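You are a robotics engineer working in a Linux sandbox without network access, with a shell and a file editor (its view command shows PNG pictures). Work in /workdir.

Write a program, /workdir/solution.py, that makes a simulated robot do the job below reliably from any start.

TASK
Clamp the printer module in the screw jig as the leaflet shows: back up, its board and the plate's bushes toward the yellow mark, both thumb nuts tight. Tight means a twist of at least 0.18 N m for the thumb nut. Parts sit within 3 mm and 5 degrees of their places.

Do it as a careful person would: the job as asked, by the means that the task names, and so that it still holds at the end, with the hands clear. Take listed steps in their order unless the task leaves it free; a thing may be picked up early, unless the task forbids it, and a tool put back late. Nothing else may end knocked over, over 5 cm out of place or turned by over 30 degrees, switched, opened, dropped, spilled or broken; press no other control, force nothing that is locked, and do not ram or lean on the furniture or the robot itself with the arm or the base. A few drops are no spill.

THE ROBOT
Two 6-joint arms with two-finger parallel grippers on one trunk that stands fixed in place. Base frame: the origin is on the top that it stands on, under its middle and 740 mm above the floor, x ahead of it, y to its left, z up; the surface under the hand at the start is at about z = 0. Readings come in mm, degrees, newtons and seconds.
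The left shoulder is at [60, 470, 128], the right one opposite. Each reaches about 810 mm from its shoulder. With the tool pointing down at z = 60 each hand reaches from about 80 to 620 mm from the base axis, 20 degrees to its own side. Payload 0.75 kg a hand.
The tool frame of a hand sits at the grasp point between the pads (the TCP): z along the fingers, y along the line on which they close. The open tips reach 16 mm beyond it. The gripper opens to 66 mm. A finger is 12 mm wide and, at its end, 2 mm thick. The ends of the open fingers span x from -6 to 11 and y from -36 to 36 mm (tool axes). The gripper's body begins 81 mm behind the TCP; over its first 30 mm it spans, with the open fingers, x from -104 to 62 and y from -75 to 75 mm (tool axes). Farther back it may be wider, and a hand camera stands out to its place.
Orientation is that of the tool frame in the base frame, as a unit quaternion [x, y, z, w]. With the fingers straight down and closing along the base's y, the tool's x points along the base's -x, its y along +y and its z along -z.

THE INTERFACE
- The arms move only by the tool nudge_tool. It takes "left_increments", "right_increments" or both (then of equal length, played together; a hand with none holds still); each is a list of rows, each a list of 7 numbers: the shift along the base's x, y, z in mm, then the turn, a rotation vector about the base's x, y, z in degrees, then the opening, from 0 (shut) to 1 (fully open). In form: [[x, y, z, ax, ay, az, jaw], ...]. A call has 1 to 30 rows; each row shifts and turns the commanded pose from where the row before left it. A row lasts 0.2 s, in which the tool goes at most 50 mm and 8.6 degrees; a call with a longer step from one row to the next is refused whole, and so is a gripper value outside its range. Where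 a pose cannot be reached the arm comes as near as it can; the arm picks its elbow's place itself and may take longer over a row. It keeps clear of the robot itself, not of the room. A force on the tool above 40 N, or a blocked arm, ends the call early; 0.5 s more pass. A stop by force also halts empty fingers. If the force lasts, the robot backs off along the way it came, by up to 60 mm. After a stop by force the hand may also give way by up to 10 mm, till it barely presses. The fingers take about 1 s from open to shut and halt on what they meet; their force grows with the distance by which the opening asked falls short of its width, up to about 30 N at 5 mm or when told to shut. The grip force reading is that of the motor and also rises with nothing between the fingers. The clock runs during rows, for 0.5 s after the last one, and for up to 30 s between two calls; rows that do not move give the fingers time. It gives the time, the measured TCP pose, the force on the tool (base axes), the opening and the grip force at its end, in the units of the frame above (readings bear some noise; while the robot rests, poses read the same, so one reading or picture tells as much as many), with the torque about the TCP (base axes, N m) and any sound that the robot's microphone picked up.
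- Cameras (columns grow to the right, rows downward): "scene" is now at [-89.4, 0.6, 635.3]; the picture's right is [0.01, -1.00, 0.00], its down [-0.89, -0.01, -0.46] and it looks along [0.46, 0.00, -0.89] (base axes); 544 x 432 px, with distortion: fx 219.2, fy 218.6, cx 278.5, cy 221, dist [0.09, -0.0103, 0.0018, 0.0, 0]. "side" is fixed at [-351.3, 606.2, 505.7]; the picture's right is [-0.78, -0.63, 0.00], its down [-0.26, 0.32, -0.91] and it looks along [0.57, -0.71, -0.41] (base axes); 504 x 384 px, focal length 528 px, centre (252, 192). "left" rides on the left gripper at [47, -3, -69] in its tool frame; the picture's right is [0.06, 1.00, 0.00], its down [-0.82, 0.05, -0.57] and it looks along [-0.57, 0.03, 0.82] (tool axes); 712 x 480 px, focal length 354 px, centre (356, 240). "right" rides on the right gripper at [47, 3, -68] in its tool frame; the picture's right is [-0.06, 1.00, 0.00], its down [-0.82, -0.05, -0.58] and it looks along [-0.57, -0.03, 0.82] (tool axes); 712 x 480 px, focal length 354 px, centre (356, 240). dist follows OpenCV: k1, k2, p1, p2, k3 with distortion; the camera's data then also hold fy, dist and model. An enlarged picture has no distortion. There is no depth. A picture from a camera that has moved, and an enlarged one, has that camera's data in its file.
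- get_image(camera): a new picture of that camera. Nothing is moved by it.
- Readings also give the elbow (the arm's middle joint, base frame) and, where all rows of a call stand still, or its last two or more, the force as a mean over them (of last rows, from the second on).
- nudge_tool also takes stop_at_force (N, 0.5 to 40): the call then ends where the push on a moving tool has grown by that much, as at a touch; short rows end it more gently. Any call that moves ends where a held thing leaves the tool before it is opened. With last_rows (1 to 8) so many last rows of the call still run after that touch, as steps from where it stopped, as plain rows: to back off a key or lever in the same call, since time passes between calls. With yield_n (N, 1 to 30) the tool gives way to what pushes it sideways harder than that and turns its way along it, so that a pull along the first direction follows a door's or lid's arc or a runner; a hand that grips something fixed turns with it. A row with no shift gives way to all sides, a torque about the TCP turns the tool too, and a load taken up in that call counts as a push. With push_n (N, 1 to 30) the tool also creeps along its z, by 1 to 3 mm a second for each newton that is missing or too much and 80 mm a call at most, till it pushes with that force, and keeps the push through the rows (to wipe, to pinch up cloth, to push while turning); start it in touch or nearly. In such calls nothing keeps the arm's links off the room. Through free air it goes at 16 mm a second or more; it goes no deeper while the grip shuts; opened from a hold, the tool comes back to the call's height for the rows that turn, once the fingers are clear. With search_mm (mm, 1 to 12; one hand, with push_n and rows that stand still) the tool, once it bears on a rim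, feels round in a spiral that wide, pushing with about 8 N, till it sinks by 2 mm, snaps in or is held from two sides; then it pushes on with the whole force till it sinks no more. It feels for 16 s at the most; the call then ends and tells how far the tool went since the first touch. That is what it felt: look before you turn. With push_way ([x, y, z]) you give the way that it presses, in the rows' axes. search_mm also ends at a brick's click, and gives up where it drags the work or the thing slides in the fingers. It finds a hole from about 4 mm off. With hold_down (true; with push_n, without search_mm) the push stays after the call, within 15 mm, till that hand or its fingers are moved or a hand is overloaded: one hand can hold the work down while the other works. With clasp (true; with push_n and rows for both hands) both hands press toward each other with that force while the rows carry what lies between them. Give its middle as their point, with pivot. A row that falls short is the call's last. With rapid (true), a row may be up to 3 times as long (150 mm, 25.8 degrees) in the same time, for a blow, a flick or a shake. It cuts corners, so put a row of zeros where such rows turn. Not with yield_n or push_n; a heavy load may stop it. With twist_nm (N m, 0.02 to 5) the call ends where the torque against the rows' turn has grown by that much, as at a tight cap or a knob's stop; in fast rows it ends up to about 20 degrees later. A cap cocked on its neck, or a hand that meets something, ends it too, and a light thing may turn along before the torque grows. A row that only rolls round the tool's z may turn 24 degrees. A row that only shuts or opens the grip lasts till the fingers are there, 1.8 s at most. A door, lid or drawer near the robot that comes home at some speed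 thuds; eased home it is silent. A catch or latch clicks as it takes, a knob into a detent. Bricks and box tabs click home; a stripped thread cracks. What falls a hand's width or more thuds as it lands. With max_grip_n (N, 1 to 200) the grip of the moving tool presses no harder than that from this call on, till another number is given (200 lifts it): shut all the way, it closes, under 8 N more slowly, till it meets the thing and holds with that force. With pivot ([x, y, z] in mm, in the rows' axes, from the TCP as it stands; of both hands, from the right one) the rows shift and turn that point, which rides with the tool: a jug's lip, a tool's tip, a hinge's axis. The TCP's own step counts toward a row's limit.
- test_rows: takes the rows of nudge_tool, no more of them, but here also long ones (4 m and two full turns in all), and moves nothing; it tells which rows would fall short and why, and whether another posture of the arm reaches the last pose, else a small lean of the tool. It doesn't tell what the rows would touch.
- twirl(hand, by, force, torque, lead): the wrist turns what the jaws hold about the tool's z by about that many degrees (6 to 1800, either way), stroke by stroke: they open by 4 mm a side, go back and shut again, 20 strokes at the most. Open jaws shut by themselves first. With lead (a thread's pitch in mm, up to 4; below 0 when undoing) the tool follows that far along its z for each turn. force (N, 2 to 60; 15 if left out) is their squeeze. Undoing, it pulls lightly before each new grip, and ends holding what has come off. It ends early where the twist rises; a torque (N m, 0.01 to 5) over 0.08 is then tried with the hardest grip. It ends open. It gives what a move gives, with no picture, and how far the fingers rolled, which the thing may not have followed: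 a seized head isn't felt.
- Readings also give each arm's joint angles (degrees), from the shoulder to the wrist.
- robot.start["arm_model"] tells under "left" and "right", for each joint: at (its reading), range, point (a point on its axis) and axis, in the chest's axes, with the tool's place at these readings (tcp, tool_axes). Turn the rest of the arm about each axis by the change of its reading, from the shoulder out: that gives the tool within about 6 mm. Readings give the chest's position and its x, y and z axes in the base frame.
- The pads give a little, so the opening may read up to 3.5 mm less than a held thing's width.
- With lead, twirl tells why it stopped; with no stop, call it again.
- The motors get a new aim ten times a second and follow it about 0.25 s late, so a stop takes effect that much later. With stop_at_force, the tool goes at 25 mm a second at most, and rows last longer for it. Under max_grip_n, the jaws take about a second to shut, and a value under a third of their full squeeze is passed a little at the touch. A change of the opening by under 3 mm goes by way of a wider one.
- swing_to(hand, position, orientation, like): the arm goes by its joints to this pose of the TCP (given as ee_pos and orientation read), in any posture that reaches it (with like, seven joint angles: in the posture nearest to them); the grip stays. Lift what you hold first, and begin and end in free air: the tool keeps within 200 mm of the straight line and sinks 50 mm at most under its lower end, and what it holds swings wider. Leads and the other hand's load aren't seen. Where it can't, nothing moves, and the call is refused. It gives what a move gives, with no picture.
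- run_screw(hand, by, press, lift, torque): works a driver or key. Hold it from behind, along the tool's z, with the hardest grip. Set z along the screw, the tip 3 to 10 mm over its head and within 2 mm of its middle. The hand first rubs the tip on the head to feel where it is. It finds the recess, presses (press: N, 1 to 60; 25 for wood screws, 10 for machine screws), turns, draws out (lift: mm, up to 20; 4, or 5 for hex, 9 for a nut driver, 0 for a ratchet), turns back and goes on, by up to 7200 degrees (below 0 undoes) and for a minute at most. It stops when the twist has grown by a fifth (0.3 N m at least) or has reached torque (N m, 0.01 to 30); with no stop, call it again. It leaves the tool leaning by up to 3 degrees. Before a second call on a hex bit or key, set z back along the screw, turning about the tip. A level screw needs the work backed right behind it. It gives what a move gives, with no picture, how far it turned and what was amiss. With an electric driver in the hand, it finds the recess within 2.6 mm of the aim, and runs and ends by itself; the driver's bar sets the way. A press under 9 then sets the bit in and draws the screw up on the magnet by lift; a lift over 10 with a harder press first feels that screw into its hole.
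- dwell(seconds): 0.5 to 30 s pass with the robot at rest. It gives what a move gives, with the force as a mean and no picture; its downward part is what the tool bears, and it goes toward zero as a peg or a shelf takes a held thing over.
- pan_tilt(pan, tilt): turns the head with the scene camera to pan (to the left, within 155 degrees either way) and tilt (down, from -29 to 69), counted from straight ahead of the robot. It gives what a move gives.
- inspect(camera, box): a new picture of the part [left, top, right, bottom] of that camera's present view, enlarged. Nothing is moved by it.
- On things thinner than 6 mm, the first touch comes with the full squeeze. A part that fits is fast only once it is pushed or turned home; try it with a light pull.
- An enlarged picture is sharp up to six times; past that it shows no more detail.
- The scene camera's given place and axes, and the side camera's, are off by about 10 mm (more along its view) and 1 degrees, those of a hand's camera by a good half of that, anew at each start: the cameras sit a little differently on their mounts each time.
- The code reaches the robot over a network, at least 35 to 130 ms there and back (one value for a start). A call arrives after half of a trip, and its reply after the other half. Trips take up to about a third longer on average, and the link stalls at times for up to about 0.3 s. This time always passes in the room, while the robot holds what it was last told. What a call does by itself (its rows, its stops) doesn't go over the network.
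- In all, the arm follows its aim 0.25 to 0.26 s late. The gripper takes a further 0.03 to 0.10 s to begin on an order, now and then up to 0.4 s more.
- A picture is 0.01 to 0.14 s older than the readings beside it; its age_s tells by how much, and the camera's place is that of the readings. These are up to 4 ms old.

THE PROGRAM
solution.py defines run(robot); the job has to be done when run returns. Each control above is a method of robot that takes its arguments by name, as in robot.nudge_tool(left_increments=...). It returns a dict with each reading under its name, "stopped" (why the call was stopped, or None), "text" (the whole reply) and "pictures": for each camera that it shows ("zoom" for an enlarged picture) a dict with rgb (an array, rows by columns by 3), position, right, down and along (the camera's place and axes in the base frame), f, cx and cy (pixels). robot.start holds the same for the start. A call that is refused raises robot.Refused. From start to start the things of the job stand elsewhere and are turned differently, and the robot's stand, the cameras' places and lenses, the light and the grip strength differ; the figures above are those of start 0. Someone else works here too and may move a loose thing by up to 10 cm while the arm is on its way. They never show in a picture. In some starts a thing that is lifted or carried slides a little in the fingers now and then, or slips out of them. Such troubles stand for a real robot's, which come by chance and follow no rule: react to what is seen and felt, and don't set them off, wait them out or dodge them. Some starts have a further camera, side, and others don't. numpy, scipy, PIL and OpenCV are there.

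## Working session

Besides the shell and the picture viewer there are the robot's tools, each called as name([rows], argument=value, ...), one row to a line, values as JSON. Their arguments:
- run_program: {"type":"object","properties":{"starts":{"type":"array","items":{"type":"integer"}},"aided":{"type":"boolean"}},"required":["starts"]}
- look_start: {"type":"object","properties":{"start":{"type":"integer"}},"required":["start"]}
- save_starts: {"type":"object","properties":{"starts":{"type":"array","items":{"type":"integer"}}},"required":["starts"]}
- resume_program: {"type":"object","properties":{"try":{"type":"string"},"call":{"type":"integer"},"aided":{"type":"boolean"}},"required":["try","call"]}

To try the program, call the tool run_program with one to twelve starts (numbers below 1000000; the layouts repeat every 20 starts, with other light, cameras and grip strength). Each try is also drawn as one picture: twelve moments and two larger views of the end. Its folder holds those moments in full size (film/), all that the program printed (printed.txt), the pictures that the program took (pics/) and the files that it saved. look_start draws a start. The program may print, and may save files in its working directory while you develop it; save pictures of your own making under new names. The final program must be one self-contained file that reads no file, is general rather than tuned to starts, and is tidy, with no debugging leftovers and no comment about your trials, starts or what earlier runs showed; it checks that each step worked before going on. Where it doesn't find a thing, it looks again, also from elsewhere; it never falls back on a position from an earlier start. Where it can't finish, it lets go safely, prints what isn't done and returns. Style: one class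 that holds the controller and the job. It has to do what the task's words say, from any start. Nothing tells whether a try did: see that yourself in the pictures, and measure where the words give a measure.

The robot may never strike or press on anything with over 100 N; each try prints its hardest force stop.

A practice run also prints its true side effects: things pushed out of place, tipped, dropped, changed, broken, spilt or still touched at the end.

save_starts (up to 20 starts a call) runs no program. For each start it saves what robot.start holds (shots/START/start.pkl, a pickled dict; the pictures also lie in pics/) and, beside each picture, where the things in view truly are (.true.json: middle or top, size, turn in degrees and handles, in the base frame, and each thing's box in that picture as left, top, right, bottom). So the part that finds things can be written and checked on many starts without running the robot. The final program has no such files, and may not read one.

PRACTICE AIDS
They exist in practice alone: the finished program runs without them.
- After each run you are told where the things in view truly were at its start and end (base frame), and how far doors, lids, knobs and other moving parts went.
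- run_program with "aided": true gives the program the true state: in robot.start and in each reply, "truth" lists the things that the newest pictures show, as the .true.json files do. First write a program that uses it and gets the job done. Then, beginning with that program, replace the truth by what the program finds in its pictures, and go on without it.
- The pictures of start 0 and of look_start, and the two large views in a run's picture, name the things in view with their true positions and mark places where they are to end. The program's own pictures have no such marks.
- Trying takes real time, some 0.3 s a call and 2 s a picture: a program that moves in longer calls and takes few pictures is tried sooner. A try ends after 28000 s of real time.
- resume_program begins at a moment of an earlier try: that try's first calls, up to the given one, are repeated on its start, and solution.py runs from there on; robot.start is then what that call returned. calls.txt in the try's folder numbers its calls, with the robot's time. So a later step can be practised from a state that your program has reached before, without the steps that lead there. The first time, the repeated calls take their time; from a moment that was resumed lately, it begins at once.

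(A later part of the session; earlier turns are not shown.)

run_program(starts=[3000,3001,3002,3003,3004,3005,3006,3007,3013,3017,3019,3033])

```text
start 3000: the program ran to its end; ended at 584 s after 373 calls; force stops 0; side effects: none; picture: runs/038_start3000/film.png
truly, at the start (base frame, mm): module nest middle [175.0, 164.0, 11.0], turned -137.0 degrees; bare printer module middle [300.0, 241.0, 16.0], turned 87.0 degrees; guide plate middle [329.0, -197.0, 11.0], turned -39.0 degrees; thumb nut middle [115.0, -110.0, 8.0], turned 167.0 degrees; thumb nut middle [367.0, -41.0, 8.0], turned 12.0 degrees; screw jig leaflet middle [531.0, 17.0, 133.0], turned -91.0 degrees; pink display cloth middle [544.0, 438.0, 20.0]; top case middle [265.0, 500.0, 16.0], turned -88.0 degrees
truly, at the end (base frame, mm): module nest middle [265.0, 10.0, 23.0], turned -90.0 degrees; bare printer module middle [268.0, 10.0, 33.0], turned 90.0 degrees; guide plate middle [272.0, 10.0, 60.0], turned -90.0 degrees; thumb nut middle [265.0, 68.0, 63.0], turned -119.0 degrees; thumb nut middle [265.0, -48.0, 63.0], turned 92.0 degrees; solder reel middle [465.0, -410.0, 15.0], turned 130.0 degrees; top case middle [265.0, 500.0, 16.0], turned -88.0 degrees; pink display cloth middle [544.0, 438.0, 20.0]; solder reel middle [495.0, -500.0, 15.0], turned 90.0 degrees; printer cover middle [415.0, 610.0, 18.0], turned -86.0 degrees; solder reel middle [575.0, -440.0, 15.0], turned 170.0 degrees; display middle [315.0, 625.0, 5.0], turned -93.0 degrees; keypad middle [220.0, 625.0, 7.0], turned -85.0 degrees; screw jig leaflet middle [531.0, 17.0, 133.0], turned -91.0 degrees
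The module is clamped and both nuts are tight.
troubles []

start 3001: the program ran to its end; ended at 588 s after 376 calls; force stops 0; side effects: none; picture: runs/038_start3001/film.png
truly, at the start (base frame, mm): module nest middle [388.0, 226.0, 11.0], turned 57.0 degrees; bare printer module middle [431.0, 55.0, 16.0], turned 58.0 degrees; guide plate middle [379.0, -269.0, 11.0], turned -32.0 degrees; thumb nut middle [201.0, -122.0, 8.0], turned -144.0 degrees; thumb nut middle [405.0, -81.0, 8.0], turned -44.0 degrees; screw jig leaflet middle [607.0, -62.0, 133.0], turned -92.0 degrees; top case middle [315.0, 400.0, 16.0], turned -88.0 degrees; pink display cloth middle [594.0, 338.0, 20.0]
truly, at the end (base frame, mm): module nest middle [315.0, -90.0, 23.0], turned -90.0 degrees; bare printer module middle [318.0, -91.0, 33.0], turned 90.0 degrees; guide plate middle [322.0, -89.0, 60.0], turned -90.0 degrees; thumb nut middle [315.0, -32.0, 63.0], turned -67.0 degrees; thumb nut middle [315.0, -148.0, 63.0], turned 82.0 degrees; top case middle [315.0, 400.0, 16.0], turned -88.0 degrees; display middle [365.0, 525.0, 5.0], turned -93.0 degrees; keypad middle [270.0, 525.0, 7.0], turned -85.0 degrees; printer cover middle [465.0, 510.0, 18.0], turned -86.0 degrees; solder reel middle [515.0, -510.0, 15.0], turned 130.0 degrees; pink display cloth middle [594.0, 338.0, 20.0]; bottom case middle [345.0, 660.0, 25.0], turned -90.0 degrees; solder reel middle [545.0, -600.0, 15.0], turned 90.0 degrees; solder reel middle [625.0, -540.0, 15.0], turned 170.0 degrees; terminal leaflet middle [639.0, 660.0, 133.0], turned -90.0 degrees; screw jig leaflet middle [607.0, -62.0, 133.0], turned -92.0 degrees
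The module is clamped and both nuts are tight.
troubles []

start 3002: the program ran to its end; ended at 668 s after 401 calls; force stops 0; side effects: none; picture: runs/038_start3002/film.png
truly, at the start (base frame, mm): module nest middle [55.0, 201.0, 11.0], turned 148.0 degrees; bare printer module middle [323.0, 233.0, 16.0], turned 100.0 degrees; guide plate middle [327.0, -245.0, 11.0], turned 131.0 degrees; thumb nut middle [193.0, -153.0, 8.0], turned 117.0 degrees; thumb nut middle [321.0, -146.0, 8.0], turned -91.0 degrees; solder reel middle [465.0, -410.0, 15.0], turned 130.0 degrees; screw jig leaflet middle [580.0, -19.0, 133.0], turned -91.0 degrees; solder reel middle [575.0, -440.0, 15.0], turned 170.0 degrees; solder reel middle [495.0, -500.0, 15.0], turned 90.0 degrees; pink display cloth middle [544.0, 438.0, 20.0]; top case middle [265.0, 500.0, 16.0], turned -88.0 degrees
truly, at the end (base frame, mm): module nest middle [265.0, 10.0, 23.0], turned -90.0 degrees; bare printer module middle [267.0, 12.0, 33.0], turned 90.0 degrees; guide plate middle [272.0, 9.0, 60.0], turned -90.0 degrees; thumb nut middle [265.0, -48.0, 63.0], turned -159.0 degrees; thumb nut middle [265.0, 68.0, 63.0], turned 12.0 degrees; solder reel middle [465.0, -410.0, 15.0], turned 130.0 degrees; top case middle [265.0, 500.0, 16.0], turned -88.0 degrees; solder reel middle [495.0, -500.0, 15.0], turned 90.0 degrees; pink display cloth middle [544.0, 438.0, 20.0]; solder reel middle [575.0, -440.0, 15.0], turned 170.0 degrees; printer cover middle [415.0, 610.0, 18.0], turned -86.0 degrees; display middle [315.0, 625.0, 5.0], turned -93.0 degrees; keypad middle [220.0, 625.0, 7.0], turned -85.0 degrees
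The module is clamped and both nuts are tight.
troubles ['the module is not where it was']

start 3003: the program ran to its end; ended at 687 s after 417 calls; force stops 0; side effects: none; picture: runs/038_start3003/film.png
truly, at the start (base frame, mm): module nest middle [124.0, 164.0, 11.0], turned 31.0 degrees; bare printer module middle [308.0, 234.0, 16.0], turned 98.0 degrees; guide plate middle [371.0, -293.0, 11.0], turned -91.0 degrees; thumb nut middle [367.0, -37.0, 8.0], turned 35.0 degrees; thumb nut middle [302.0, -234.0, 8.0], turned -59.0 degrees; screw jig leaflet middle [547.0, 16.0, 133.0], turned -94.0 degrees; solder reel middle [465.0, -410.0, 15.0], turned 130.0 degrees
truly, at the end (base frame, mm): module nest middle [265.0, 10.0, 23.0], turned 90.0 degrees; bare printer module middle [267.0, 11.0, 33.0], turned 90.0 degrees; guide plate middle [272.0, 10.0, 60.0], turned -90.0 degrees; thumb nut middle [265.0, 68.0, 63.0], turned 144.0 degrees; thumb nut middle [265.0, -48.0, 63.0], turned 49.0 degrees; solder reel middle [465.0, -410.0, 15.0], turned 130.0 degrees; top case middle [265.0, 500.0, 16.0], turned -88.0 degrees; solder reel middle [495.0, -500.0, 15.0], turned 90.0 degrees; pink display cloth middle [544.0, 438.0, 20.0]; solder reel middle [575.0, -440.0, 15.0], turned 170.0 degrees; printer cover middle [415.0, 610.0, 18.0], turned -86.0 degrees; display middle [315.0, 625.0, 5.0], turned -93.0 degrees; keypad middle [220.0, 625.0, 7.0], turned -85.0 degrees; screw jig leaflet middle [547.0, 16.0, 133.0], turned -94.0 degrees
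The module is clamped and both nuts are tight.
troubles ['the nest is not where it was']

start 3004: the program ran to its end; ended at 558 s after 346 calls; force stops 0; side effects: none; picture: runs/038_start3004/film.png
truly, at the start (base frame, mm): module nest middle [246.0, 227.0, 11.0], turned 58.0 degrees; bare printer module middle [436.0, 131.0, 16.0], turned 85.0 degrees; guide plate middle [184.0, -243.0, 11.0], turned 66.0 degrees; thumb nut middle [430.0, -131.0, 8.0], turned 49.0 degrees; thumb nut middle [354.0, -232.0, 8.0], turned -166.0 degrees; screw jig leaflet middle [608.0, -111.0, 133.0], turned -90.0 degrees; top case middle [315.0, 400.0, 16.0], turned -88.0 degrees; pink display cloth middle [594.0, 338.0, 20.0]
truly, at the end (base frame, mm): module nest middle [315.0, -90.0, 23.0], turned -90.0 degrees; bare printer module middle [318.0, -89.0, 33.0], turned 90.0 degrees; guide plate middle [322.0, -89.0, 60.0], turned -90.0 degrees; thumb nut middle [315.0, -148.0, 63.0], turned 116.0 degrees; thumb nut middle [315.0, -32.0, 63.0], turned -61.0 degrees; top case middle [315.0, 400.0, 16.0], turned -88.0 degrees; display middle [365.0, 525.0, 5.0], turned -93.0 degrees; keypad middle [270.0, 525.0, 7.0], turned -85.0 degrees; printer cover middle [465.0, 510.0, 18.0], turned -86.0 degrees; solder reel middle [515.0, -510.0, 15.0], turned 130.0 degrees; pink display cloth middle [594.0, 338.0, 20.0]; bottom case middle [345.0, 660.0, 25.0], turned -90.0 degrees; solder reel middle [545.0, -600.0, 15.0], turned 90.0 degrees; screw jig leaflet middle [608.0, -111.0, 133.0], turned -90.0 degrees; solder reel middle [625.0, -540.0, 15.0], turned 170.0 degrees; terminal leaflet middle [638.0, 660.0, 133.0], turned -90.0 degrees
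The module is clamped and both nuts are tight.
troubles []

start 3005: the program ran to its end; ended at 576 s after 361 calls; force stops 0; side effects: none; picture: runs/038_start3005/film.png
truly, at the start (base frame, mm): module nest middle [224.0, 147.0, 11.0], turned 37.0 degrees; bare printer module middle [437.0, 140.0, 16.0], turned 76.0 degrees; guide plate middle [419.0, -169.0, 11.0], turned 114.0 degrees; thumb nut middle [444.0, 44.0, 8.0], turned -86.0 degrees; thumb nut middle [322.0, -150.0, 8.0], turned -79.0 degrees; screw jig leaflet middle [617.0, 38.0, 133.0], turned -92.0 degrees; solder reel middle [515.0, -410.0, 15.0], turned 130.0 degrees; top case middle [315.0, 500.0, 16.0], turned -88.0 degrees
truly, at the end (base frame, mm): module nest middle [315.0, 10.0, 23.0], turned 90.0 degrees; bare printer module middle [318.0, 11.0, 33.0], turned 90.0 degrees; guide plate middle [323.0, 11.0, 60.0], turned -90.0 degrees; thumb nut middle [315.0, 68.0, 63.0], turned -2.0 degrees; thumb nut middle [315.0, -48.0, 63.0], turned 1.0 degrees; top case middle [315.0, 500.0, 16.0], turned -88.0 degrees; solder reel middle [515.0, -410.0, 15.0], turned 130.0 degrees; solder reel middle [545.0, -500.0, 15.0], turned 90.0 degrees; pink display cloth middle [594.0, 438.0, 20.0]; display middle [365.0, 625.0, 5.0], turned -93.0 degrees; printer cover middle [465.0, 610.0, 18.0], turned -86.0 degrees; keypad middle [270.0, 625.0, 7.0], turned -85.0 degrees; solder reel middle [625.0, -440.0, 15.0], turned 170.0 degrees; bottom case middle [345.0, 760.0, 25.0], turned -90.0 degrees
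The module is clamped and both nuts are tight.
troubles ['the nest is not where it was']

start 3006: the program ran to its end; ended at 694 s after 439 calls; force stops 1, the hardest at 40 N; side effects: none; picture: runs/038_start3006/film.png
truly, at the start (base frame, mm): module nest middle [110.0, 156.0, 11.0], turned 87.0 degrees; bare printer module middle [334.0, 184.0, 16.0], turned 62.0 degrees; guide plate middle [183.0, -161.0, 11.0], turned 161.0 degrees; thumb nut middle [186.0, 127.0, 8.0], turned 52.0 degrees; thumb nut middle [395.0, -172.0, 8.0], turned -177.0 degrees; screw jig leaflet middle [566.0, -49.0, 133.0], turned -90.0 degrees; top case middle [265.0, 450.0, 16.0], turned -88.0 degrees; pink display cloth middle [544.0, 388.0, 20.0]; solder reel middle [465.0, -460.0, 15.0], turned 130.0 degrees
truly, at the end (base frame, mm): module nest middle [266.0, -39.0, 23.0], turned 90.0 degrees; bare printer module middle [268.0, -40.0, 33.0], turned 90.0 degrees; guide plate middle [272.0, -40.0, 60.0], turned -90.0 degrees; thumb nut middle [265.0, 18.0, 63.0], turned 121.0 degrees; thumb nut middle [265.0, -98.0, 63.0], turned -25.0 degrees; top case middle [265.0, 450.0, 16.0], turned -88.0 degrees; solder reel middle [465.0, -460.0, 15.0], turned 130.0 degrees; pink display cloth middle [544.0, 388.0, 20.0]; printer cover middle [415.0, 560.0, 18.0], turned -86.0 degrees; display middle [315.0, 575.0, 5.0], turned -93.0 degrees; solder reel middle [495.0, -550.0, 15.0], turned 90.0 degrees; keypad middle [220.0, 575.0, 7.0], turned -85.0 degrees; solder reel middle [575.0, -490.0, 15.0], turned 170.0 degrees; bottom case middle [295.0, 710.0, 25.0], turned -90.0 degrees; screw jig leaflet middle [566.0, -49.0, 133.0], turned -90.0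 degrees; terminal leaflet middle [588.0, 710.0, 133.0], turned -90.0 degrees
The module is clamped and both nuts are tight.
troubles ['the right arm was stopped', 'the right arm was stopped']

start 3007: the program ran to its end; ended at 608 s after 389 calls; force stops 0; side effects: none; picture: runs/038_start3007/film.png
truly, at the start (base frame, mm): module nest middle [205.0, 192.0, 11.0], turned 66.0 degrees; bare printer module middle [333.0, 181.0, 16.0], turned 82.0 degrees; guide plate middle [160.0, -92.0, 11.0], turned -120.0 degrees; thumb nut middle [458.0, -15.0, 8.0], turned 27.0 degrees; thumb nut middle [349.0, -183.0, 8.0], turned -155.0 degrees; screw jig leaflet middle [599.0, 19.0, 133.0], turned -88.0 degrees; solder reel middle [515.0, -410.0, 15.0], turned 130.0 degrees; top case middle [315.0, 500.0, 16.0], turned -88.0 degrees
truly, at the end (base frame, mm): module nest middle [315.0, 10.0, 23.0], turned 90.0 degrees; bare printer module middle [317.0, 11.0, 33.0], turned 90.0 degrees; guide plate middle [323.0, 10.0, 60.0], turned -90.0 degrees; thumb nut middle [315.0, 68.0, 63.0], turned 101.0 degrees; thumb nut middle [315.0, -48.0, 63.0], turned -81.0 degrees; top case middle [315.0, 500.0, 16.0], turned -88.0 degrees; solder reel middle [515.0, -410.0, 15.0], turned 130.0 degrees; solder reel middle [545.0, -500.0, 15.0], turned 90.0 degrees; pink display cloth middle [594.0, 438.0, 20.0]; display middle [365.0, 625.0, 5.0], turned -93.0 degrees; printer cover middle [465.0, 610.0, 18.0], turned -86.0 degrees; keypad middle [270.0, 625.0, 7.0], turned -85.0 degrees; solder reel middle [625.0, -440.0, 15.0], turned 170.0 degrees; bottom case middle [345.0, 760.0, 25.0], turned -90.0 degrees
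The module is clamped and both nuts are tight.
troubles []

start 3013: the program ran to its end; ended at 548 s after 345 calls; force stops 0; side effects: none; picture: runs/038_start3013/film.png
truly, at the start (base frame, mm): module nest middle [204.0, 298.0, 11.0], turned -118.0 degrees; bare printer module middle [351.0, 171.0, 16.0], turned 117.0 degrees; guide plate middle [267.0, -190.0, 11.0], turned -110.0 degrees; thumb nut middle [354.0, 57.0, 8.0], turned 143.0 degrees; thumb nut middle [324.0, -63.0, 8.0], turned 23.0 degrees; screw jig leaflet middle [524.0, 10.0, 133.0], turned -90.0 degrees; pink display cloth middle [494.0, 438.0, 20.0]; solder reel middle [415.0, -410.0, 15.0], turned 130.0 degrees; top case middle [215.0, 500.0, 16.0], turned -88.0 degrees
truly, at the end (base frame, mm): module nest middle [215.0, 10.0, 23.0], turned -90.0 degrees; bare printer module middle [218.0, 10.0, 33.0], turned 90.0 degrees; guide plate middle [222.0, 10.0, 60.0], turned -90.0 degrees; thumb nut middle [215.0, 68.0, 63.0], turned -169.0 degrees; thumb nut middle [215.0, -48.0, 63.0], turned 107.0 degrees; solder reel middle [415.0, -410.0, 15.0], turned 130.0 degrees; solder reel middle [445.0, -500.0, 15.0], turned 90.0 degrees; pink display cloth middle [494.0, 438.0, 20.0]; top case middle [215.0, 500.0, 16.0], turned -88.0 degrees; solder reel middle [525.0, -440.0, 15.0], turned 170.0 degrees; printer cover middle [365.0, 610.0, 18.0], turned -86.0 degrees; display middle [265.0, 625.0, 5.0], turned -93.0 degrees; keypad middle [170.0, 625.0, 7.0], turned -85.0 degrees; screw jig leaflet middle [524.0, 10.0, 133.0], turned -90.0 degrees
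The module is clamped and both nuts are tight.
troubles []

start 3017: the program ran to its end; ended at 600 s after 380 calls; force stops 0; side effects: none; picture: runs/038_start3017/film.png
truly, at the start (base frame, mm): module nest middle [205.0, 250.0, 11.0], turned -18.0 degrees; bare printer module middle [431.0, 126.0, 16.0], turned 54.0 degrees; guide plate middle [483.0, -328.0, 11.0], turned -104.0 degrees; thumb nut middle [141.0, -125.0, 8.0], turned 167.0 degrees; thumb nut middle [163.0, 33.0, 8.0], turned 12.0 degrees; screw jig leaflet middle [616.0, -8.0, 133.0], turned -94.0 degrees; top case middle [315.0, 450.0, 16.0], turned -88.0 degrees; solder reel middle [515.0, -460.0, 15.0], turned 130.0 degrees; pink display cloth middle [594.0, 388.0, 20.0]
truly, at the end (base frame, mm): module nest middle [315.0, -40.0, 23.0], turned 90.0 degrees; bare printer module middle [317.0, -39.0, 33.0], turned 90.0 degrees; guide plate middle [322.0, -40.0, 60.0], turned -90.0 degrees; thumb nut middle [315.0, -98.0, 63.0], turned -150.0 degrees; thumb nut middle [315.0, 18.0, 63.0], turned 126.0 degrees; top case middle [315.0, 450.0, 16.0], turned -88.0 degrees; solder reel middle [515.0, -460.0, 15.0], turned 130.0 degrees; display middle [365.0, 575.0, 5.0], turned -93.0 degrees; keypad middle [270.0, 575.0, 7.0], turned -85.0 degrees; printer cover middle [465.0, 560.0, 18.0], turned -86.0 degrees; pink display cloth middle [594.0, 388.0, 20.0]; solder reel middle [545.0, -550.0, 15.0], turned 90.0 degrees; solder reel middle [625.0, -490.0, 15.0], turned 170.0 degrees; bottom case middle [345.0, 710.0, 25.0], turned -90.0 degrees
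The module is clamped and both nuts are tight.
troubles ['the nest is not where it was']

start 3019: the program ran to its end; ended at 539 s after 341 calls; force stops 0; side effects: none; picture: runs/038_start3019/film.png
truly, at the start (base frame, mm): module nest middle [94.0, 181.0, 11.0], turned 125.0 degrees; bare printer module middle [243.0, 102.0, 16.0], turned 108.0 degrees; guide plate middle [275.0, -447.0, 11.0], turned 82.0 degrees; thumb nut middle [250.0, -248.0, 8.0], turned -54.0 degrees; thumb nut middle [316.0, -22.0, 8.0], turned 148.0 degrees; screw jig leaflet middle [504.0, -61.0, 133.0], turned -92.0 degrees; solder reel middle [415.0, -510.0, 15.0], turned 130.0 degrees; solder reel middle [525.0, -540.0, 15.0], turned 170.0 degrees; solder reel middle [445.0, -600.0, 15.0], turned 90.0 degrees; pink display cloth middle [494.0, 338.0, 20.0]; top case middle [215.0, 400.0, 16.0], turned -88.0 degrees
truly, at the end (base frame, mm): module nest middle [215.0, -90.0, 23.0], turned -90.0 degrees; bare printer module middle [218.0, -90.0, 33.0], turned 90.0 degrees; guide plate middle [223.0, -90.0, 60.0], turned -90.0 degrees; thumb nut middle [215.0, -32.0, 63.0], turned 34.0 degrees; thumb nut middle [215.0, -148.0, 63.0], turned -128.0 degrees; printer cover middle [365.0, 510.0, 18.0], turned -86.0 degrees; top case middle [215.0, 400.0, 16.0], turned -88.0 degrees; pink display cloth middle [494.0, 338.0, 20.0]; solder reel middle [415.0, -510.0, 15.0], turned 130.0 degrees; display middle [265.0, 525.0, 5.0], turned -93.0 degrees; keypad middle [170.0, 525.0, 7.0], turned -85.0 degrees; solder reel middle [525.0, -540.0, 15.0], turned 170.0 degrees; solder reel middle [445.0, -600.0, 15.0], turned 90.0 degrees; screw jig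 leaflet middle [504.0, -61.0, 133.0], turned -92.0 degrees; terminal leaflet middle [539.0, 660.0, 133.0], turned -90.0 degrees; bottom case middle [245.0, 660.0, 25.0], turned -90.0 degrees
The module is clamped and both nuts are tight.
troubles []

start 3033: the program ran to its end; ended at 540 s after 339 calls; force stops 0; side effects: none; picture: runs/038_start3033/film.png
truly, at the start (base frame, mm): module nest middle [203.0, 298.0, 11.0], turned -118.0 degrees; bare printer module middle [351.0, 172.0, 16.0], turned 117.0 degrees; guide plate middle [267.0, -190.0, 11.0], turned -110.0 degrees; thumb nut middle [354.0, 57.0, 8.0], turned 143.0 degrees; thumb nut middle [324.0, -63.0, 8.0], turned 23.0 degrees; screw jig leaflet middle [524.0, 10.0, 133.0], turned -90.0 degrees; pink display cloth middle [494.0, 438.0, 20.0]; top case middle [215.0, 500.0, 16.0], turned -88.0 degrees; solder reel middle [415.0, -410.0, 15.0], turned 130.0 degrees
truly, at the end (base frame, mm): module nest middle [215.0, 10.0, 23.0], turned -90.0 degrees; bare printer module middle [218.0, 10.0, 33.0], turned 90.0 degrees; guide plate middle [222.0, 10.0, 60.0], turned -90.0 degrees; thumb nut middle [215.0, 68.0, 63.0], turned -155.0 degrees; thumb nut middle [215.0, -48.0, 63.0], turned 106.0 degrees; solder reel middle [415.0, -410.0, 15.0], turned 130.0 degrees; pink display cloth middle [494.0, 438.0, 20.0]; solder reel middle [445.0, -500.0, 15.0], turned 90.0 degrees; top case middle [215.0, 500.0, 16.0], turned -88.0 degrees; solder reel middle [525.0, -440.0, 15.0], turned 170.0 degrees; printer cover middle [365.0, 610.0, 18.0], turned -86.0 degrees; display middle [265.0, 625.0, 5.0], turned -93.0 degrees; keypad middle [170.0, 625.0, 7.0], turned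 -85.0 degrees; screw jig leaflet middle [524.0, 10.0, 133.0], turned -90.0 degrees
The module is clamped and both nuts are tight.
troubles []
```

```bash
cd /workdir; grep -E "STOPPED|TROUBLE|PLAN|placed (nest|module|plate)|blocked" runs/038_start3006/notes.txt | cut -c1-220; echo; grep -B8 -A3 "STOPPED" runs/038_start3006/notes.txt | cut -c1-200 | tail -30; echo; grep -h "placed module" runs/038*/notes.txt; grep -c UNPLACED runs/038*/notes.txt | tr '\n' ' '; ls runs/038_start3002; grep -n "true" runs/038_start3002/printed.txt | head
```

```text
[21|26] PLAN nest [102.39 176.26   0.  ] left cost 2.53 grasp [-43.7   21.25  25.56] [-0.   -0.99  0.1 ] to jig [ 0.  0. 12.] 3.3s
[60|80] blocked [ 2.8  -0.34  7.24 -0.4  -0.3  -0.29]
[80|106] placed nest True [-0.36  0.44  0.71 -0.5   0.17  0.07]
[80|106] PLAN module [328.51 195.34   0.  ] left cost 0.35 grasp [ 3.4  2.3 25. ] [-1.  0. -0.] to jig [ 0.   0.  16.5] 0.1s
[119|160] placed module True [-0.3   0.4   1.19 -0.07  0.35  0.28]
[119|160] PLAN plate [ 183.2  -148.89    0.02] right cost 2.22 grasp [ 0.  -3.4 26. ] [-0.  1. -0.] to jig [ 0.   0.  49.5] 0.5s
[135|186] STOPPED stopped in row 6 (right hand): the held thing left the tool; the commanded pose is now the measured one
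[135|186] TROUBLE the right arm was stopped
[147|198] PLAN plate [ 185.02 -146.28    0.01] right cost 3.01 grasp [ 0.   -6.13 25.17] [-0.    0.98  0.17] to jig [ 0.   0.  49.5] 0.3s
[188|260] placed plate True [ 0.   -0.08  0.32 -0.05  0.05 -0.04]
[188|260] PLAN nut 2 [ 391.04 -168.25   -0.  ] right cost 1.5 grasp [ 0.  0. 20.] [-0.5  -0.87 -0.  ] to jig [58.   0.  55.5] 2.6s
[216|305] STOPPED stopped in row 4 (right hand): the force on the tool passed its limit at 40 N (the readings are from after the stop); the commanded pose is now the measured one
[216|305] TROUBLE the right arm was stopped
[239|336] PLAN nut 2 [ 389.58 -168.37   -0.  ] right cost 1.25 grasp [ 0.  0. 20.] [-1.  0. -0.] to jig [58.   0.  55.5] 2.8s
[332|510] STOPPED stopped in row 12 (right hand): the torque grew by the amount asked; the commanded pose is now the measured one
[338|517] PLAN nut 1 [183.76 131.85  -0.  ] left cost 1.25 grasp [ 0.  0. 20.] [-0.5   0.87 -0.  ] to jig [-58.    0.   55.5] 0.8s
[427|678] STOPPED stopped in row 14 (left hand): the torque grew by the amount asked; the commanded pose is now the measured one

[216|305] STOPPED stopped in row 4 (right hand): the force on the tool passed its limit at 40 N (the readings are from after the stop); the commanded pose is now the measured one
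[216|305] TROUBLE the right arm was stopped
[217|306]     step r 20.0 left [-1.69 -2.45 -8.51 -1.06  0.71 -0.06] lag [-0.02 -1.34 -0.43  0.13  0.32  0.  ] F [0.6, -0.4, -7.5]
[219|312]     step r 145.6 left [-0.88  0.32  0.8   0.07 -0.02  0.33] lag [-0.1  -0.41 -0.76  0.15  0.3  -0.08] F [-9.3, -9.3, -2.5]
--
[323|491] grip right 0 -> 26.8 22.2
[324|497]   twist -0.02 -0.6
[326|499] grip right 41 -> 41.7 0.2
[328|503]   see jig r sup 0.95 n 193 sur 0.86 [ 0.24 -0.6  -0.28  0.14 -0.2   0.41] 
[328|503]   see plate r sup 0.86 n 213 sur 0.78 [-0.07  0.29  0.01  0.33  0.14 -0.09] 
[328|503]   see nut 2 r sup 0.65 n 69 sur 0.27 [-0.06  0.13 -0.09  0.02  0.05  0.01] 
[329|504]     step r 2.1 left [-0.29 -0.08  0.7  -0.14  0.25  0.37] lag [ 0.1  -1.11 -0.21  0.07  0.63 -0.33] F [4.2, 6.5, -0.2]
[331|506] grip right 0 -> 26.6 22.3
[332|510] STOPPED stopped in row 12 (right hand): the torque grew by the amount asked; the commanded pose is now the measured one
[333|511]   twist 0.4 -1.0
[335|513] grip right 48 -> 47.7 0.0
[336|515]     step r 20.0 left [-0.72 -2.83 -8.35 -1.17  0.52  0.05] lag [-0.08 -1.3  -0.44 -0.01  0.34  0.21] F [-0.3, 0.2, -6.4]
--
[418|663]   twist 0.05 -0.12
[420|665] grip left 41 -> 41.4 0.1
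[422|669]   see jig l sup 1.0 n 148 sur 0.78 [ 0.28 -0.07  0.09 -0.19  0.21  0.27] 
[422|669]   see plate l sup 0.88 n 205 sur 0.83 [-0.16 -0.22 -0.01 -0.27 -0.26 -0.02] 
[422|669]   see nut 1 l sup 0.77 n 80 sur 0.19 [ 0.1   0.01 -0.06  0.06 -0.02 -0.  ] 
[423|670]     step l 3.5 left [-1.22 -0.59  1.67  0.21  0.25  0.07] lag [ 0.19 -0.11 -1.14 -0.21  0.86  0.29] F [-6.9, 13.3, -1.2]
[424|672]     step l 2.2 left [ 0.99 -0.48  0.92  0.02 -0.23  0.06] lag [ 0.12 -0.13 -1.   -0.07  0.42  0.31] F [-6.0, 13.8, -2.3]
[426|674] grip left 0 -> 26.4 21.8
[427|678] STOPPED stopped in row 14 (left hand): the torque grew by the amount asked; the commanded pose is now the measured one
[428|679]   twist 0.03 -0.54
[429|680]   twist 0.4 -0.54
[431|682] grip left 48 -> 48.6 0.0

[134|178] placed module True [-0.67  0.28  1.29  0.2   0.04  0.32]
[111|159] placed module False [ 2.36  0.71  1.31  0.79 -0.37 -0.11]
[118|167] placed module False [ 2.29  0.34  0.96  0.46 -0.48 -0.33]
[149|206] placed module True [ 1.23 -0.03  0.89  0.11 -0.1  -0.07]
[118|169] placed module False [-1.78 -0.63  1.06  0.31  0.4  -0.19]
[127|184] placed module True [-1.6  -0.73  0.91  0.23  0.1  -0.14]
[132|189] placed module True [-0.5  -0.91  0.87  0.23  0.43 -0.12]
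[112|153] placed module True [-1.25 -0.59  0.47 -0.56  0.52 -0.01]
[128|173] placed module True [-0.63  0.16  0.54  0.26  0.04 -0.23]
[119|160] placed module True [-0.3   0.4   1.19 -0.07  0.35  0.28]
[106|138] placed module True [-0.91 -1.08  0.69 -0.29 -0.02 -0.08]
[107|144] placed module True [-0.87  0.02  0.86  0.04 -0.16  0.04]
[145|201] placed module True [-0.59 -0.91  0.71 -0.11  0.33  0.13]
[104|142] placed module True [-0.09  0.66  0.51  0.19  0.4  -0.1 ]
[104|141] placed module True [-0.41  0.11  1.33  0.09  0.15  0.31]
runs/038_start3000/notes.txt:2 runs/038_start3001/notes.txt:0 runs/038_start3002/notes.txt:1 runs/038_start3003/notes.txt:1 runs/038_start3004/notes.txt:0 runs/038_start3005/notes.txt:1 runs/038_start3006/notes.txt:2 runs/038_start3007/notes.txt:1 runs/038_start3013/notes.txt:1 runs/038_start3017/notes.txt:1 runs/038_start3019/notes.txt:1 runs/038_start3033/notes.txt:1 calls.txt
film
film.png
log.pkl
notes.txt
pics
printed.txt
solution.py
v006.jpg
v007.jpg
v008.jpg
v009.jpg
v010.jpg
v011.jpg
v012.jpg
v013.jpg
v015.jpg
v017.jpg
v019.jpg
v021.jpg
v024.jpg
v026.jpg
v028.jpg
v033.jpg
v038.jpg
v040.jpg
v042.jpg
v044.jpg
v062.jpg
v065.jpg
v067.jpg
v069.jpg
v077.jpg
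v078.jpg
v079.jpg
v080.jpg
v081.jpg
v082.jpg
v085.jpg
v087.jpg
v089.jpg
v095.jpg
v100.jpg
v102.jpg
v104.jpg
v107.jpg
v118.jpg
v123.jpg
v125.jpg
v127.jpg
v132.jpg
v134.jpg
v136.jpg
v143.jpg
v148.jpg
v150.jpg
v152.jpg
v155.jpg
v171.jpg
v174.jpg
v176.jpg
v178.jpg
v184.jpg
v189.jpg
v191.jpg
v193.jpg
v197.jpg
v214.jpg
v221.jpg
v229.jpg
v237.jpg
v245.jpg
v253.jpg
v260.jpg
v272.jpg
v275.jpg
v277.jpg
v279.jpg
v285.jpg
v305.jpg
v306.jpg
v309.jpg
v311.jpg
v313.jpg
v319.jpg
v324.jpg
v326.jpg
v328.jpg
v330.jpg
v340.jpg
v348.jpg
v356.jpg
v363.jpg
v371.jpg
v379.jpg
v386.jpg
v400.jpg
v401.jpg
```

```bash
cd /workdir; awk -F'[][|]' '$2>=203 && $2<=216' runs/038_start3006/notes.txt | cut -c1-190; echo; awk -F'[][|]' '$2>=100 && $2<=130' runs/038_start3002/notes.txt | grep -v step | cut -c1-170
```

```text
[203|286]     step r 51.4 left [ 1.18  0.7   2.09  0.05 -0.13 -0.27] lag [-0.09 -2.24 -1.23 -0.    0.55  0.12] F [-1.0, -0.6, -7.7]
[205|292]     step r 216.2 left [-1.85  1.49  0.07 -0.04  0.19 -0.01] lag [ 0.34 -1.77 -0.13  0.11 -0.12  0.  ] F [4.2, 10.3, -0.9]
[206|293]     step r 10.0 left [-0.14  0.27 -1.56 -0.16  0.12 -0.06] lag [ 0.19 -0.14 -0.01  0.19 -0.26  0.18] F [1.2, 1.3, 4.6]
[207|293]   see nut 2 r sup 0.92 n 103 sur 0.33 [ 0.04  0.12 -0.22  0.17 -0.04 -0.1 ] 
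[207|293]   see jig r sup 0.84 n 230 sur 0.86 [ 1.41 -1.66 -1.25 -0.34 -0.2   0.43] 
[207|293]   see plate r sup 0.86 n 90 sur 0.49 [-0.21  0.07  0.12  0.24 -0.03 -0.14] 
[207|293]   true [] est [183.22 -92.34  83.36] off [17.34 76.88 27.94 -0.15 -0.46 -0.41] placed
[208|296]     step r 88.0 left [ 0.14  0.16  0.26  0.04 -0.07  0.01] lag [-0.17 -0.32 -0.91 -0.1   0.32 -0.08] F [-6.6, -12.8, -3.4]
[209|296]   see nut 2 r sup 0.84 n 89 sur 0.3 [-0.04 -0.07  0.05  0.24 -0.05  0.02] 
[209|296]   see+ nut 2 r sup 0.85 n 92 sur 0.23 [-0.13 -0.24  0.28  0.43 -0.22  0.23] 
[209|296]   see jig r sup 0.96 n 229 sur 0.65 [ 0.23 -0.38  0.3   0.12 -0.01 -0.24] 
[209|296]   see plate r sup 0.89 n 227 sur 0.9 [-0.06 -0.02 -0.59 -0.14  0.25  0.01] 
[209|296]   true [] est [262.26 -53.44  81.13] off [39.09 -8.46 25.65  0.13  0.03  0.13] placed
[210|298]     step r 40.0 left [-0.13 -0.21  2.33  0.23 -0.07  0.16] lag [-0.2  -2.37  0.08 -0.   -0.18 -0.29] F [4.8, 13.8, -0.2]
[211|298]   see nut 2 r sup 0.82 n 83 sur 0.3 [ 0.08  0.17 -0.14  0.06  0.01  0.01] 
[211|298]   see+ nut 2 r sup 0.82 n 82 sur 0.24 [ 0.15  0.37 -0.32  0.38  0.1  -0.01] 
[211|298]   see jig r sup 0.88 n 200 sur 0.57 [-0.4   0.38  0.47 -0.06  0.09 -0.2 ] 
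[211|298]   see plate r sup 0.88 n 187 sur 0.54 [ 0.06 -0.16 -0.11 -0.2  -0.15  0.07] 
[211|298]   true [] est [261.81 -93.48  78.78] off [ 0.03  0.18 23.35  0.17  0.29 -0.05] placed
[212|300]     step r 11.8 left [-0.64  0.41 -0.84 -0.1   0.12  0.15] lag [-0.13 -0.15 -0.03  0.06 -0.16 -0.27] F [-0.2, 2.7, 4.4]
[213|300]   see nut 2 r sup 0.79 n 80 sur 0.12 [-0.02  0.03 -0.01  0.1  -0.03  0.03] 
[213|300]   see+ nut 2 r sup 0.79 n 79 sur 0.18 [ 0.11  0.28 -0.24  0.46 -0.11  0.11] 
[213|300]   see jig r sup 0.86 n 187 sur 0.51 [-0.28  0.2   0.24  0.15 -0.01 -0.1 ] 
[213|300]   see plate r sup 0.85 n 150 sur 0.5 [ 0.27  0.01 -0.19 -0.04  0.02  0.01] 
[213|300]   true [] est [262.51 -93.93  67.71] off [-0.6  -0.43 12.28 -0.05 -0.04 -0.08] placed
[214|302]     trim [ 0.    0.2  -0.26 -0.  ] -> [ 0.73 -0.63 12.01 -0.08 -0.4  -0.09] -0.98 [2.3, 3.3, -1.4]
[215|303]     dip  [0.53 0.   0.   0.  ] -> [ 1.15 -0.12  8.23  0.26 -0.16 -0.21] 0.0 [-3.0, -5.1, 0.4]
[216|305] STOPPED stopped in row 4 (right hand): the force on the tool passed its limit at 40 N (the readings are from after the stop); the commanded pose is now the measured one
[216|305] TROUBLE the right arm was stopped

[100|146]   see module l sup 0.93 n 316 sur 1.03 [-0.42 -0.03  0.4   0.22  0.62  0.14] 
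[100|146]   see jig l sup 1.0 n 107 sur 0.51 [-0.19  1.64  1.12  0.06 -0.16  0.05] 
[100|146]   true [] est [199.21 -39.32  82.58] off [ 55.99 -59.13  66.09  -0.01   0.75   0.34] placed
[102|148]   see module l sup 0.93 n 309 sur 0.39 [-0.14  0.03  0.08  0.13  0.22  0.04] 
[102|148]   see jig l sup 0.96 n 129 sur 0.99 [-0.81 -0.84  0.23 -0.14  0.46 -0.28] 
[102|148]   true [] est [259.02  57.13  78.74] off [-40.29   1.26  62.24  -0.27   0.03   0.23] placed
[104|150]   see module l sup 0.96 n 333 sur 0.28 [-0.08  0.03  0.05  0.13  0.14  0.04] 
[104|150]   see jig l sup 1.0 n 67 sur 0.48 [ 0.06 -0.1  -0.53 -0.01 -0.05  0.12] 
[104|150]   true [] est [257.69  17.55  76.91] off [-0.69 -0.31 60.42 -0.08  0.49  0.05] placed
[107|154]   see module l sup 0.89 n 285 sur 0.19 [-0.07  0.01  0.03  0.08  0.09  0.02] 
[107|154]   see+ module l sup 0.89 n 285 sur 0.05 [-0.07  0.02  0.04  0.09  0.11  0.02] 
[107|154]   see jig l sup 1.0 n 192 sur 0.6 [ 0.01  0.05  0.59  0.17 -0.03  0.2 ] 
[107|154]   true [] est [257.24  17.07  35.86] off [-0.14 -0.73 19.37 -0.02  0.25 -0.03] placed
[108|156]     trim [ 0.   -0.16 -0.27  0.  ] -> [ 0.45  0.13 19.73  0.13  0.09 -0.1 ] -1.23 [-0.4, -0.9, -0.6]
[109|157]     dip  [0.46 0.   0.   0.  ] -> [-0.23  0.11 15.65  0.06  0.49 -0.2 ] 0.02 [-2.9, 6.4, 0.3]
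[110|159]     dip  [0.42 0.   0.   0.  ] -> [-0.9   0.01 13.2   0.06  0.65 -0.13] 0.3 [0.5, -2.0, 3.9]
[111|160]     dip  [0.14 0.   0.   0.  ] -> [-2.13 -0.53  7.21 -0.33  1.39 -0.15] -0.34 [0.1, 1.6, 2.8]
[113|163]     dip  [0.12 0.   0.   0.  ] -> [-1.59 -0.38  1.19  0.17  0.15 -0.31] 0.13 [-2.2, 7.1, 1.1]
[113|163]   slid in [-1.59 -0.38  1.19  0.17  0.15 -0.31]
[115|165] grip left 66 -> 65.9 0.1
[118|169]   see jig l sup 0.98 n 250 sur 0.71 [ 0.15 -0.07 -0.81  0.22 -0.08 -0.14] 
[118|169]   see module l sup 0.95 n 217 sur 0.67 [ 0.17  0.02 -1.    0.29  0.17  0.09] 
[118|169] placed module False [-1.78 -0.63  1.06  0.31  0.4  -0.19]
[118|169] PLAN module [257.35  18.69  17.55] right cost 0.0 grasp [-3.4  2.3 25. ] [ 1. -0. -0.] to jig [ 0.   0.  16.5] 0.2s
[123|180]   see jig r sup 0.96 n 215 sur 0.79 [15.23 10.95 -2.1   0.07 -1.28 -1.1 ] 
[123|180]   see module r sup 0.92 n 153 sur 0.38 [ 0.07 -0.2   0.27  0.14  0.04  0.04] 
[125|182]   see jig r sup 0.99 n 273 sur 0.3 [-0.48  0.08  0.24  0.   -0.04 -0.03] 
[125|182]   see module r sup 0.9 n 198 sur 0.38 [ 0.14 -0.   -0.09  0.   -0.33  0.04] 
[125|182]   see+ module r sup 0.87 n 187 sur 0.16 [ 0.38  0.09  0.14  0.33 -0.65  0.01] 
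[127|184]   see jig r sup 1.0 n 301 sur 0.52 [-0.27 -0.61 -0.28 -0.05 -0.03 -0.03] 
[127|184]   see module r sup 0.9 n 266 sur 0.51 [ 0.06 -0.06 -0.2  -0.06 -0.31  0.02] 
[127|184]   see+ module r sup 0.91 n 265 sur 0.09 [ 0.06 -0.07 -0.22 -0.1  -0.41  0.02] 
[127|184] placed module True [-1.6  -0.73  0.91  0.23  0.1  -0.14]
[129|188] PLAN plate [ 327.28 -233.43    0.  ] right cost 2.17 grasp [ 0.  -3.4 26. ] [-0.  1. -0.] to jig [ 0.   0.  49.5] 0.4s
```

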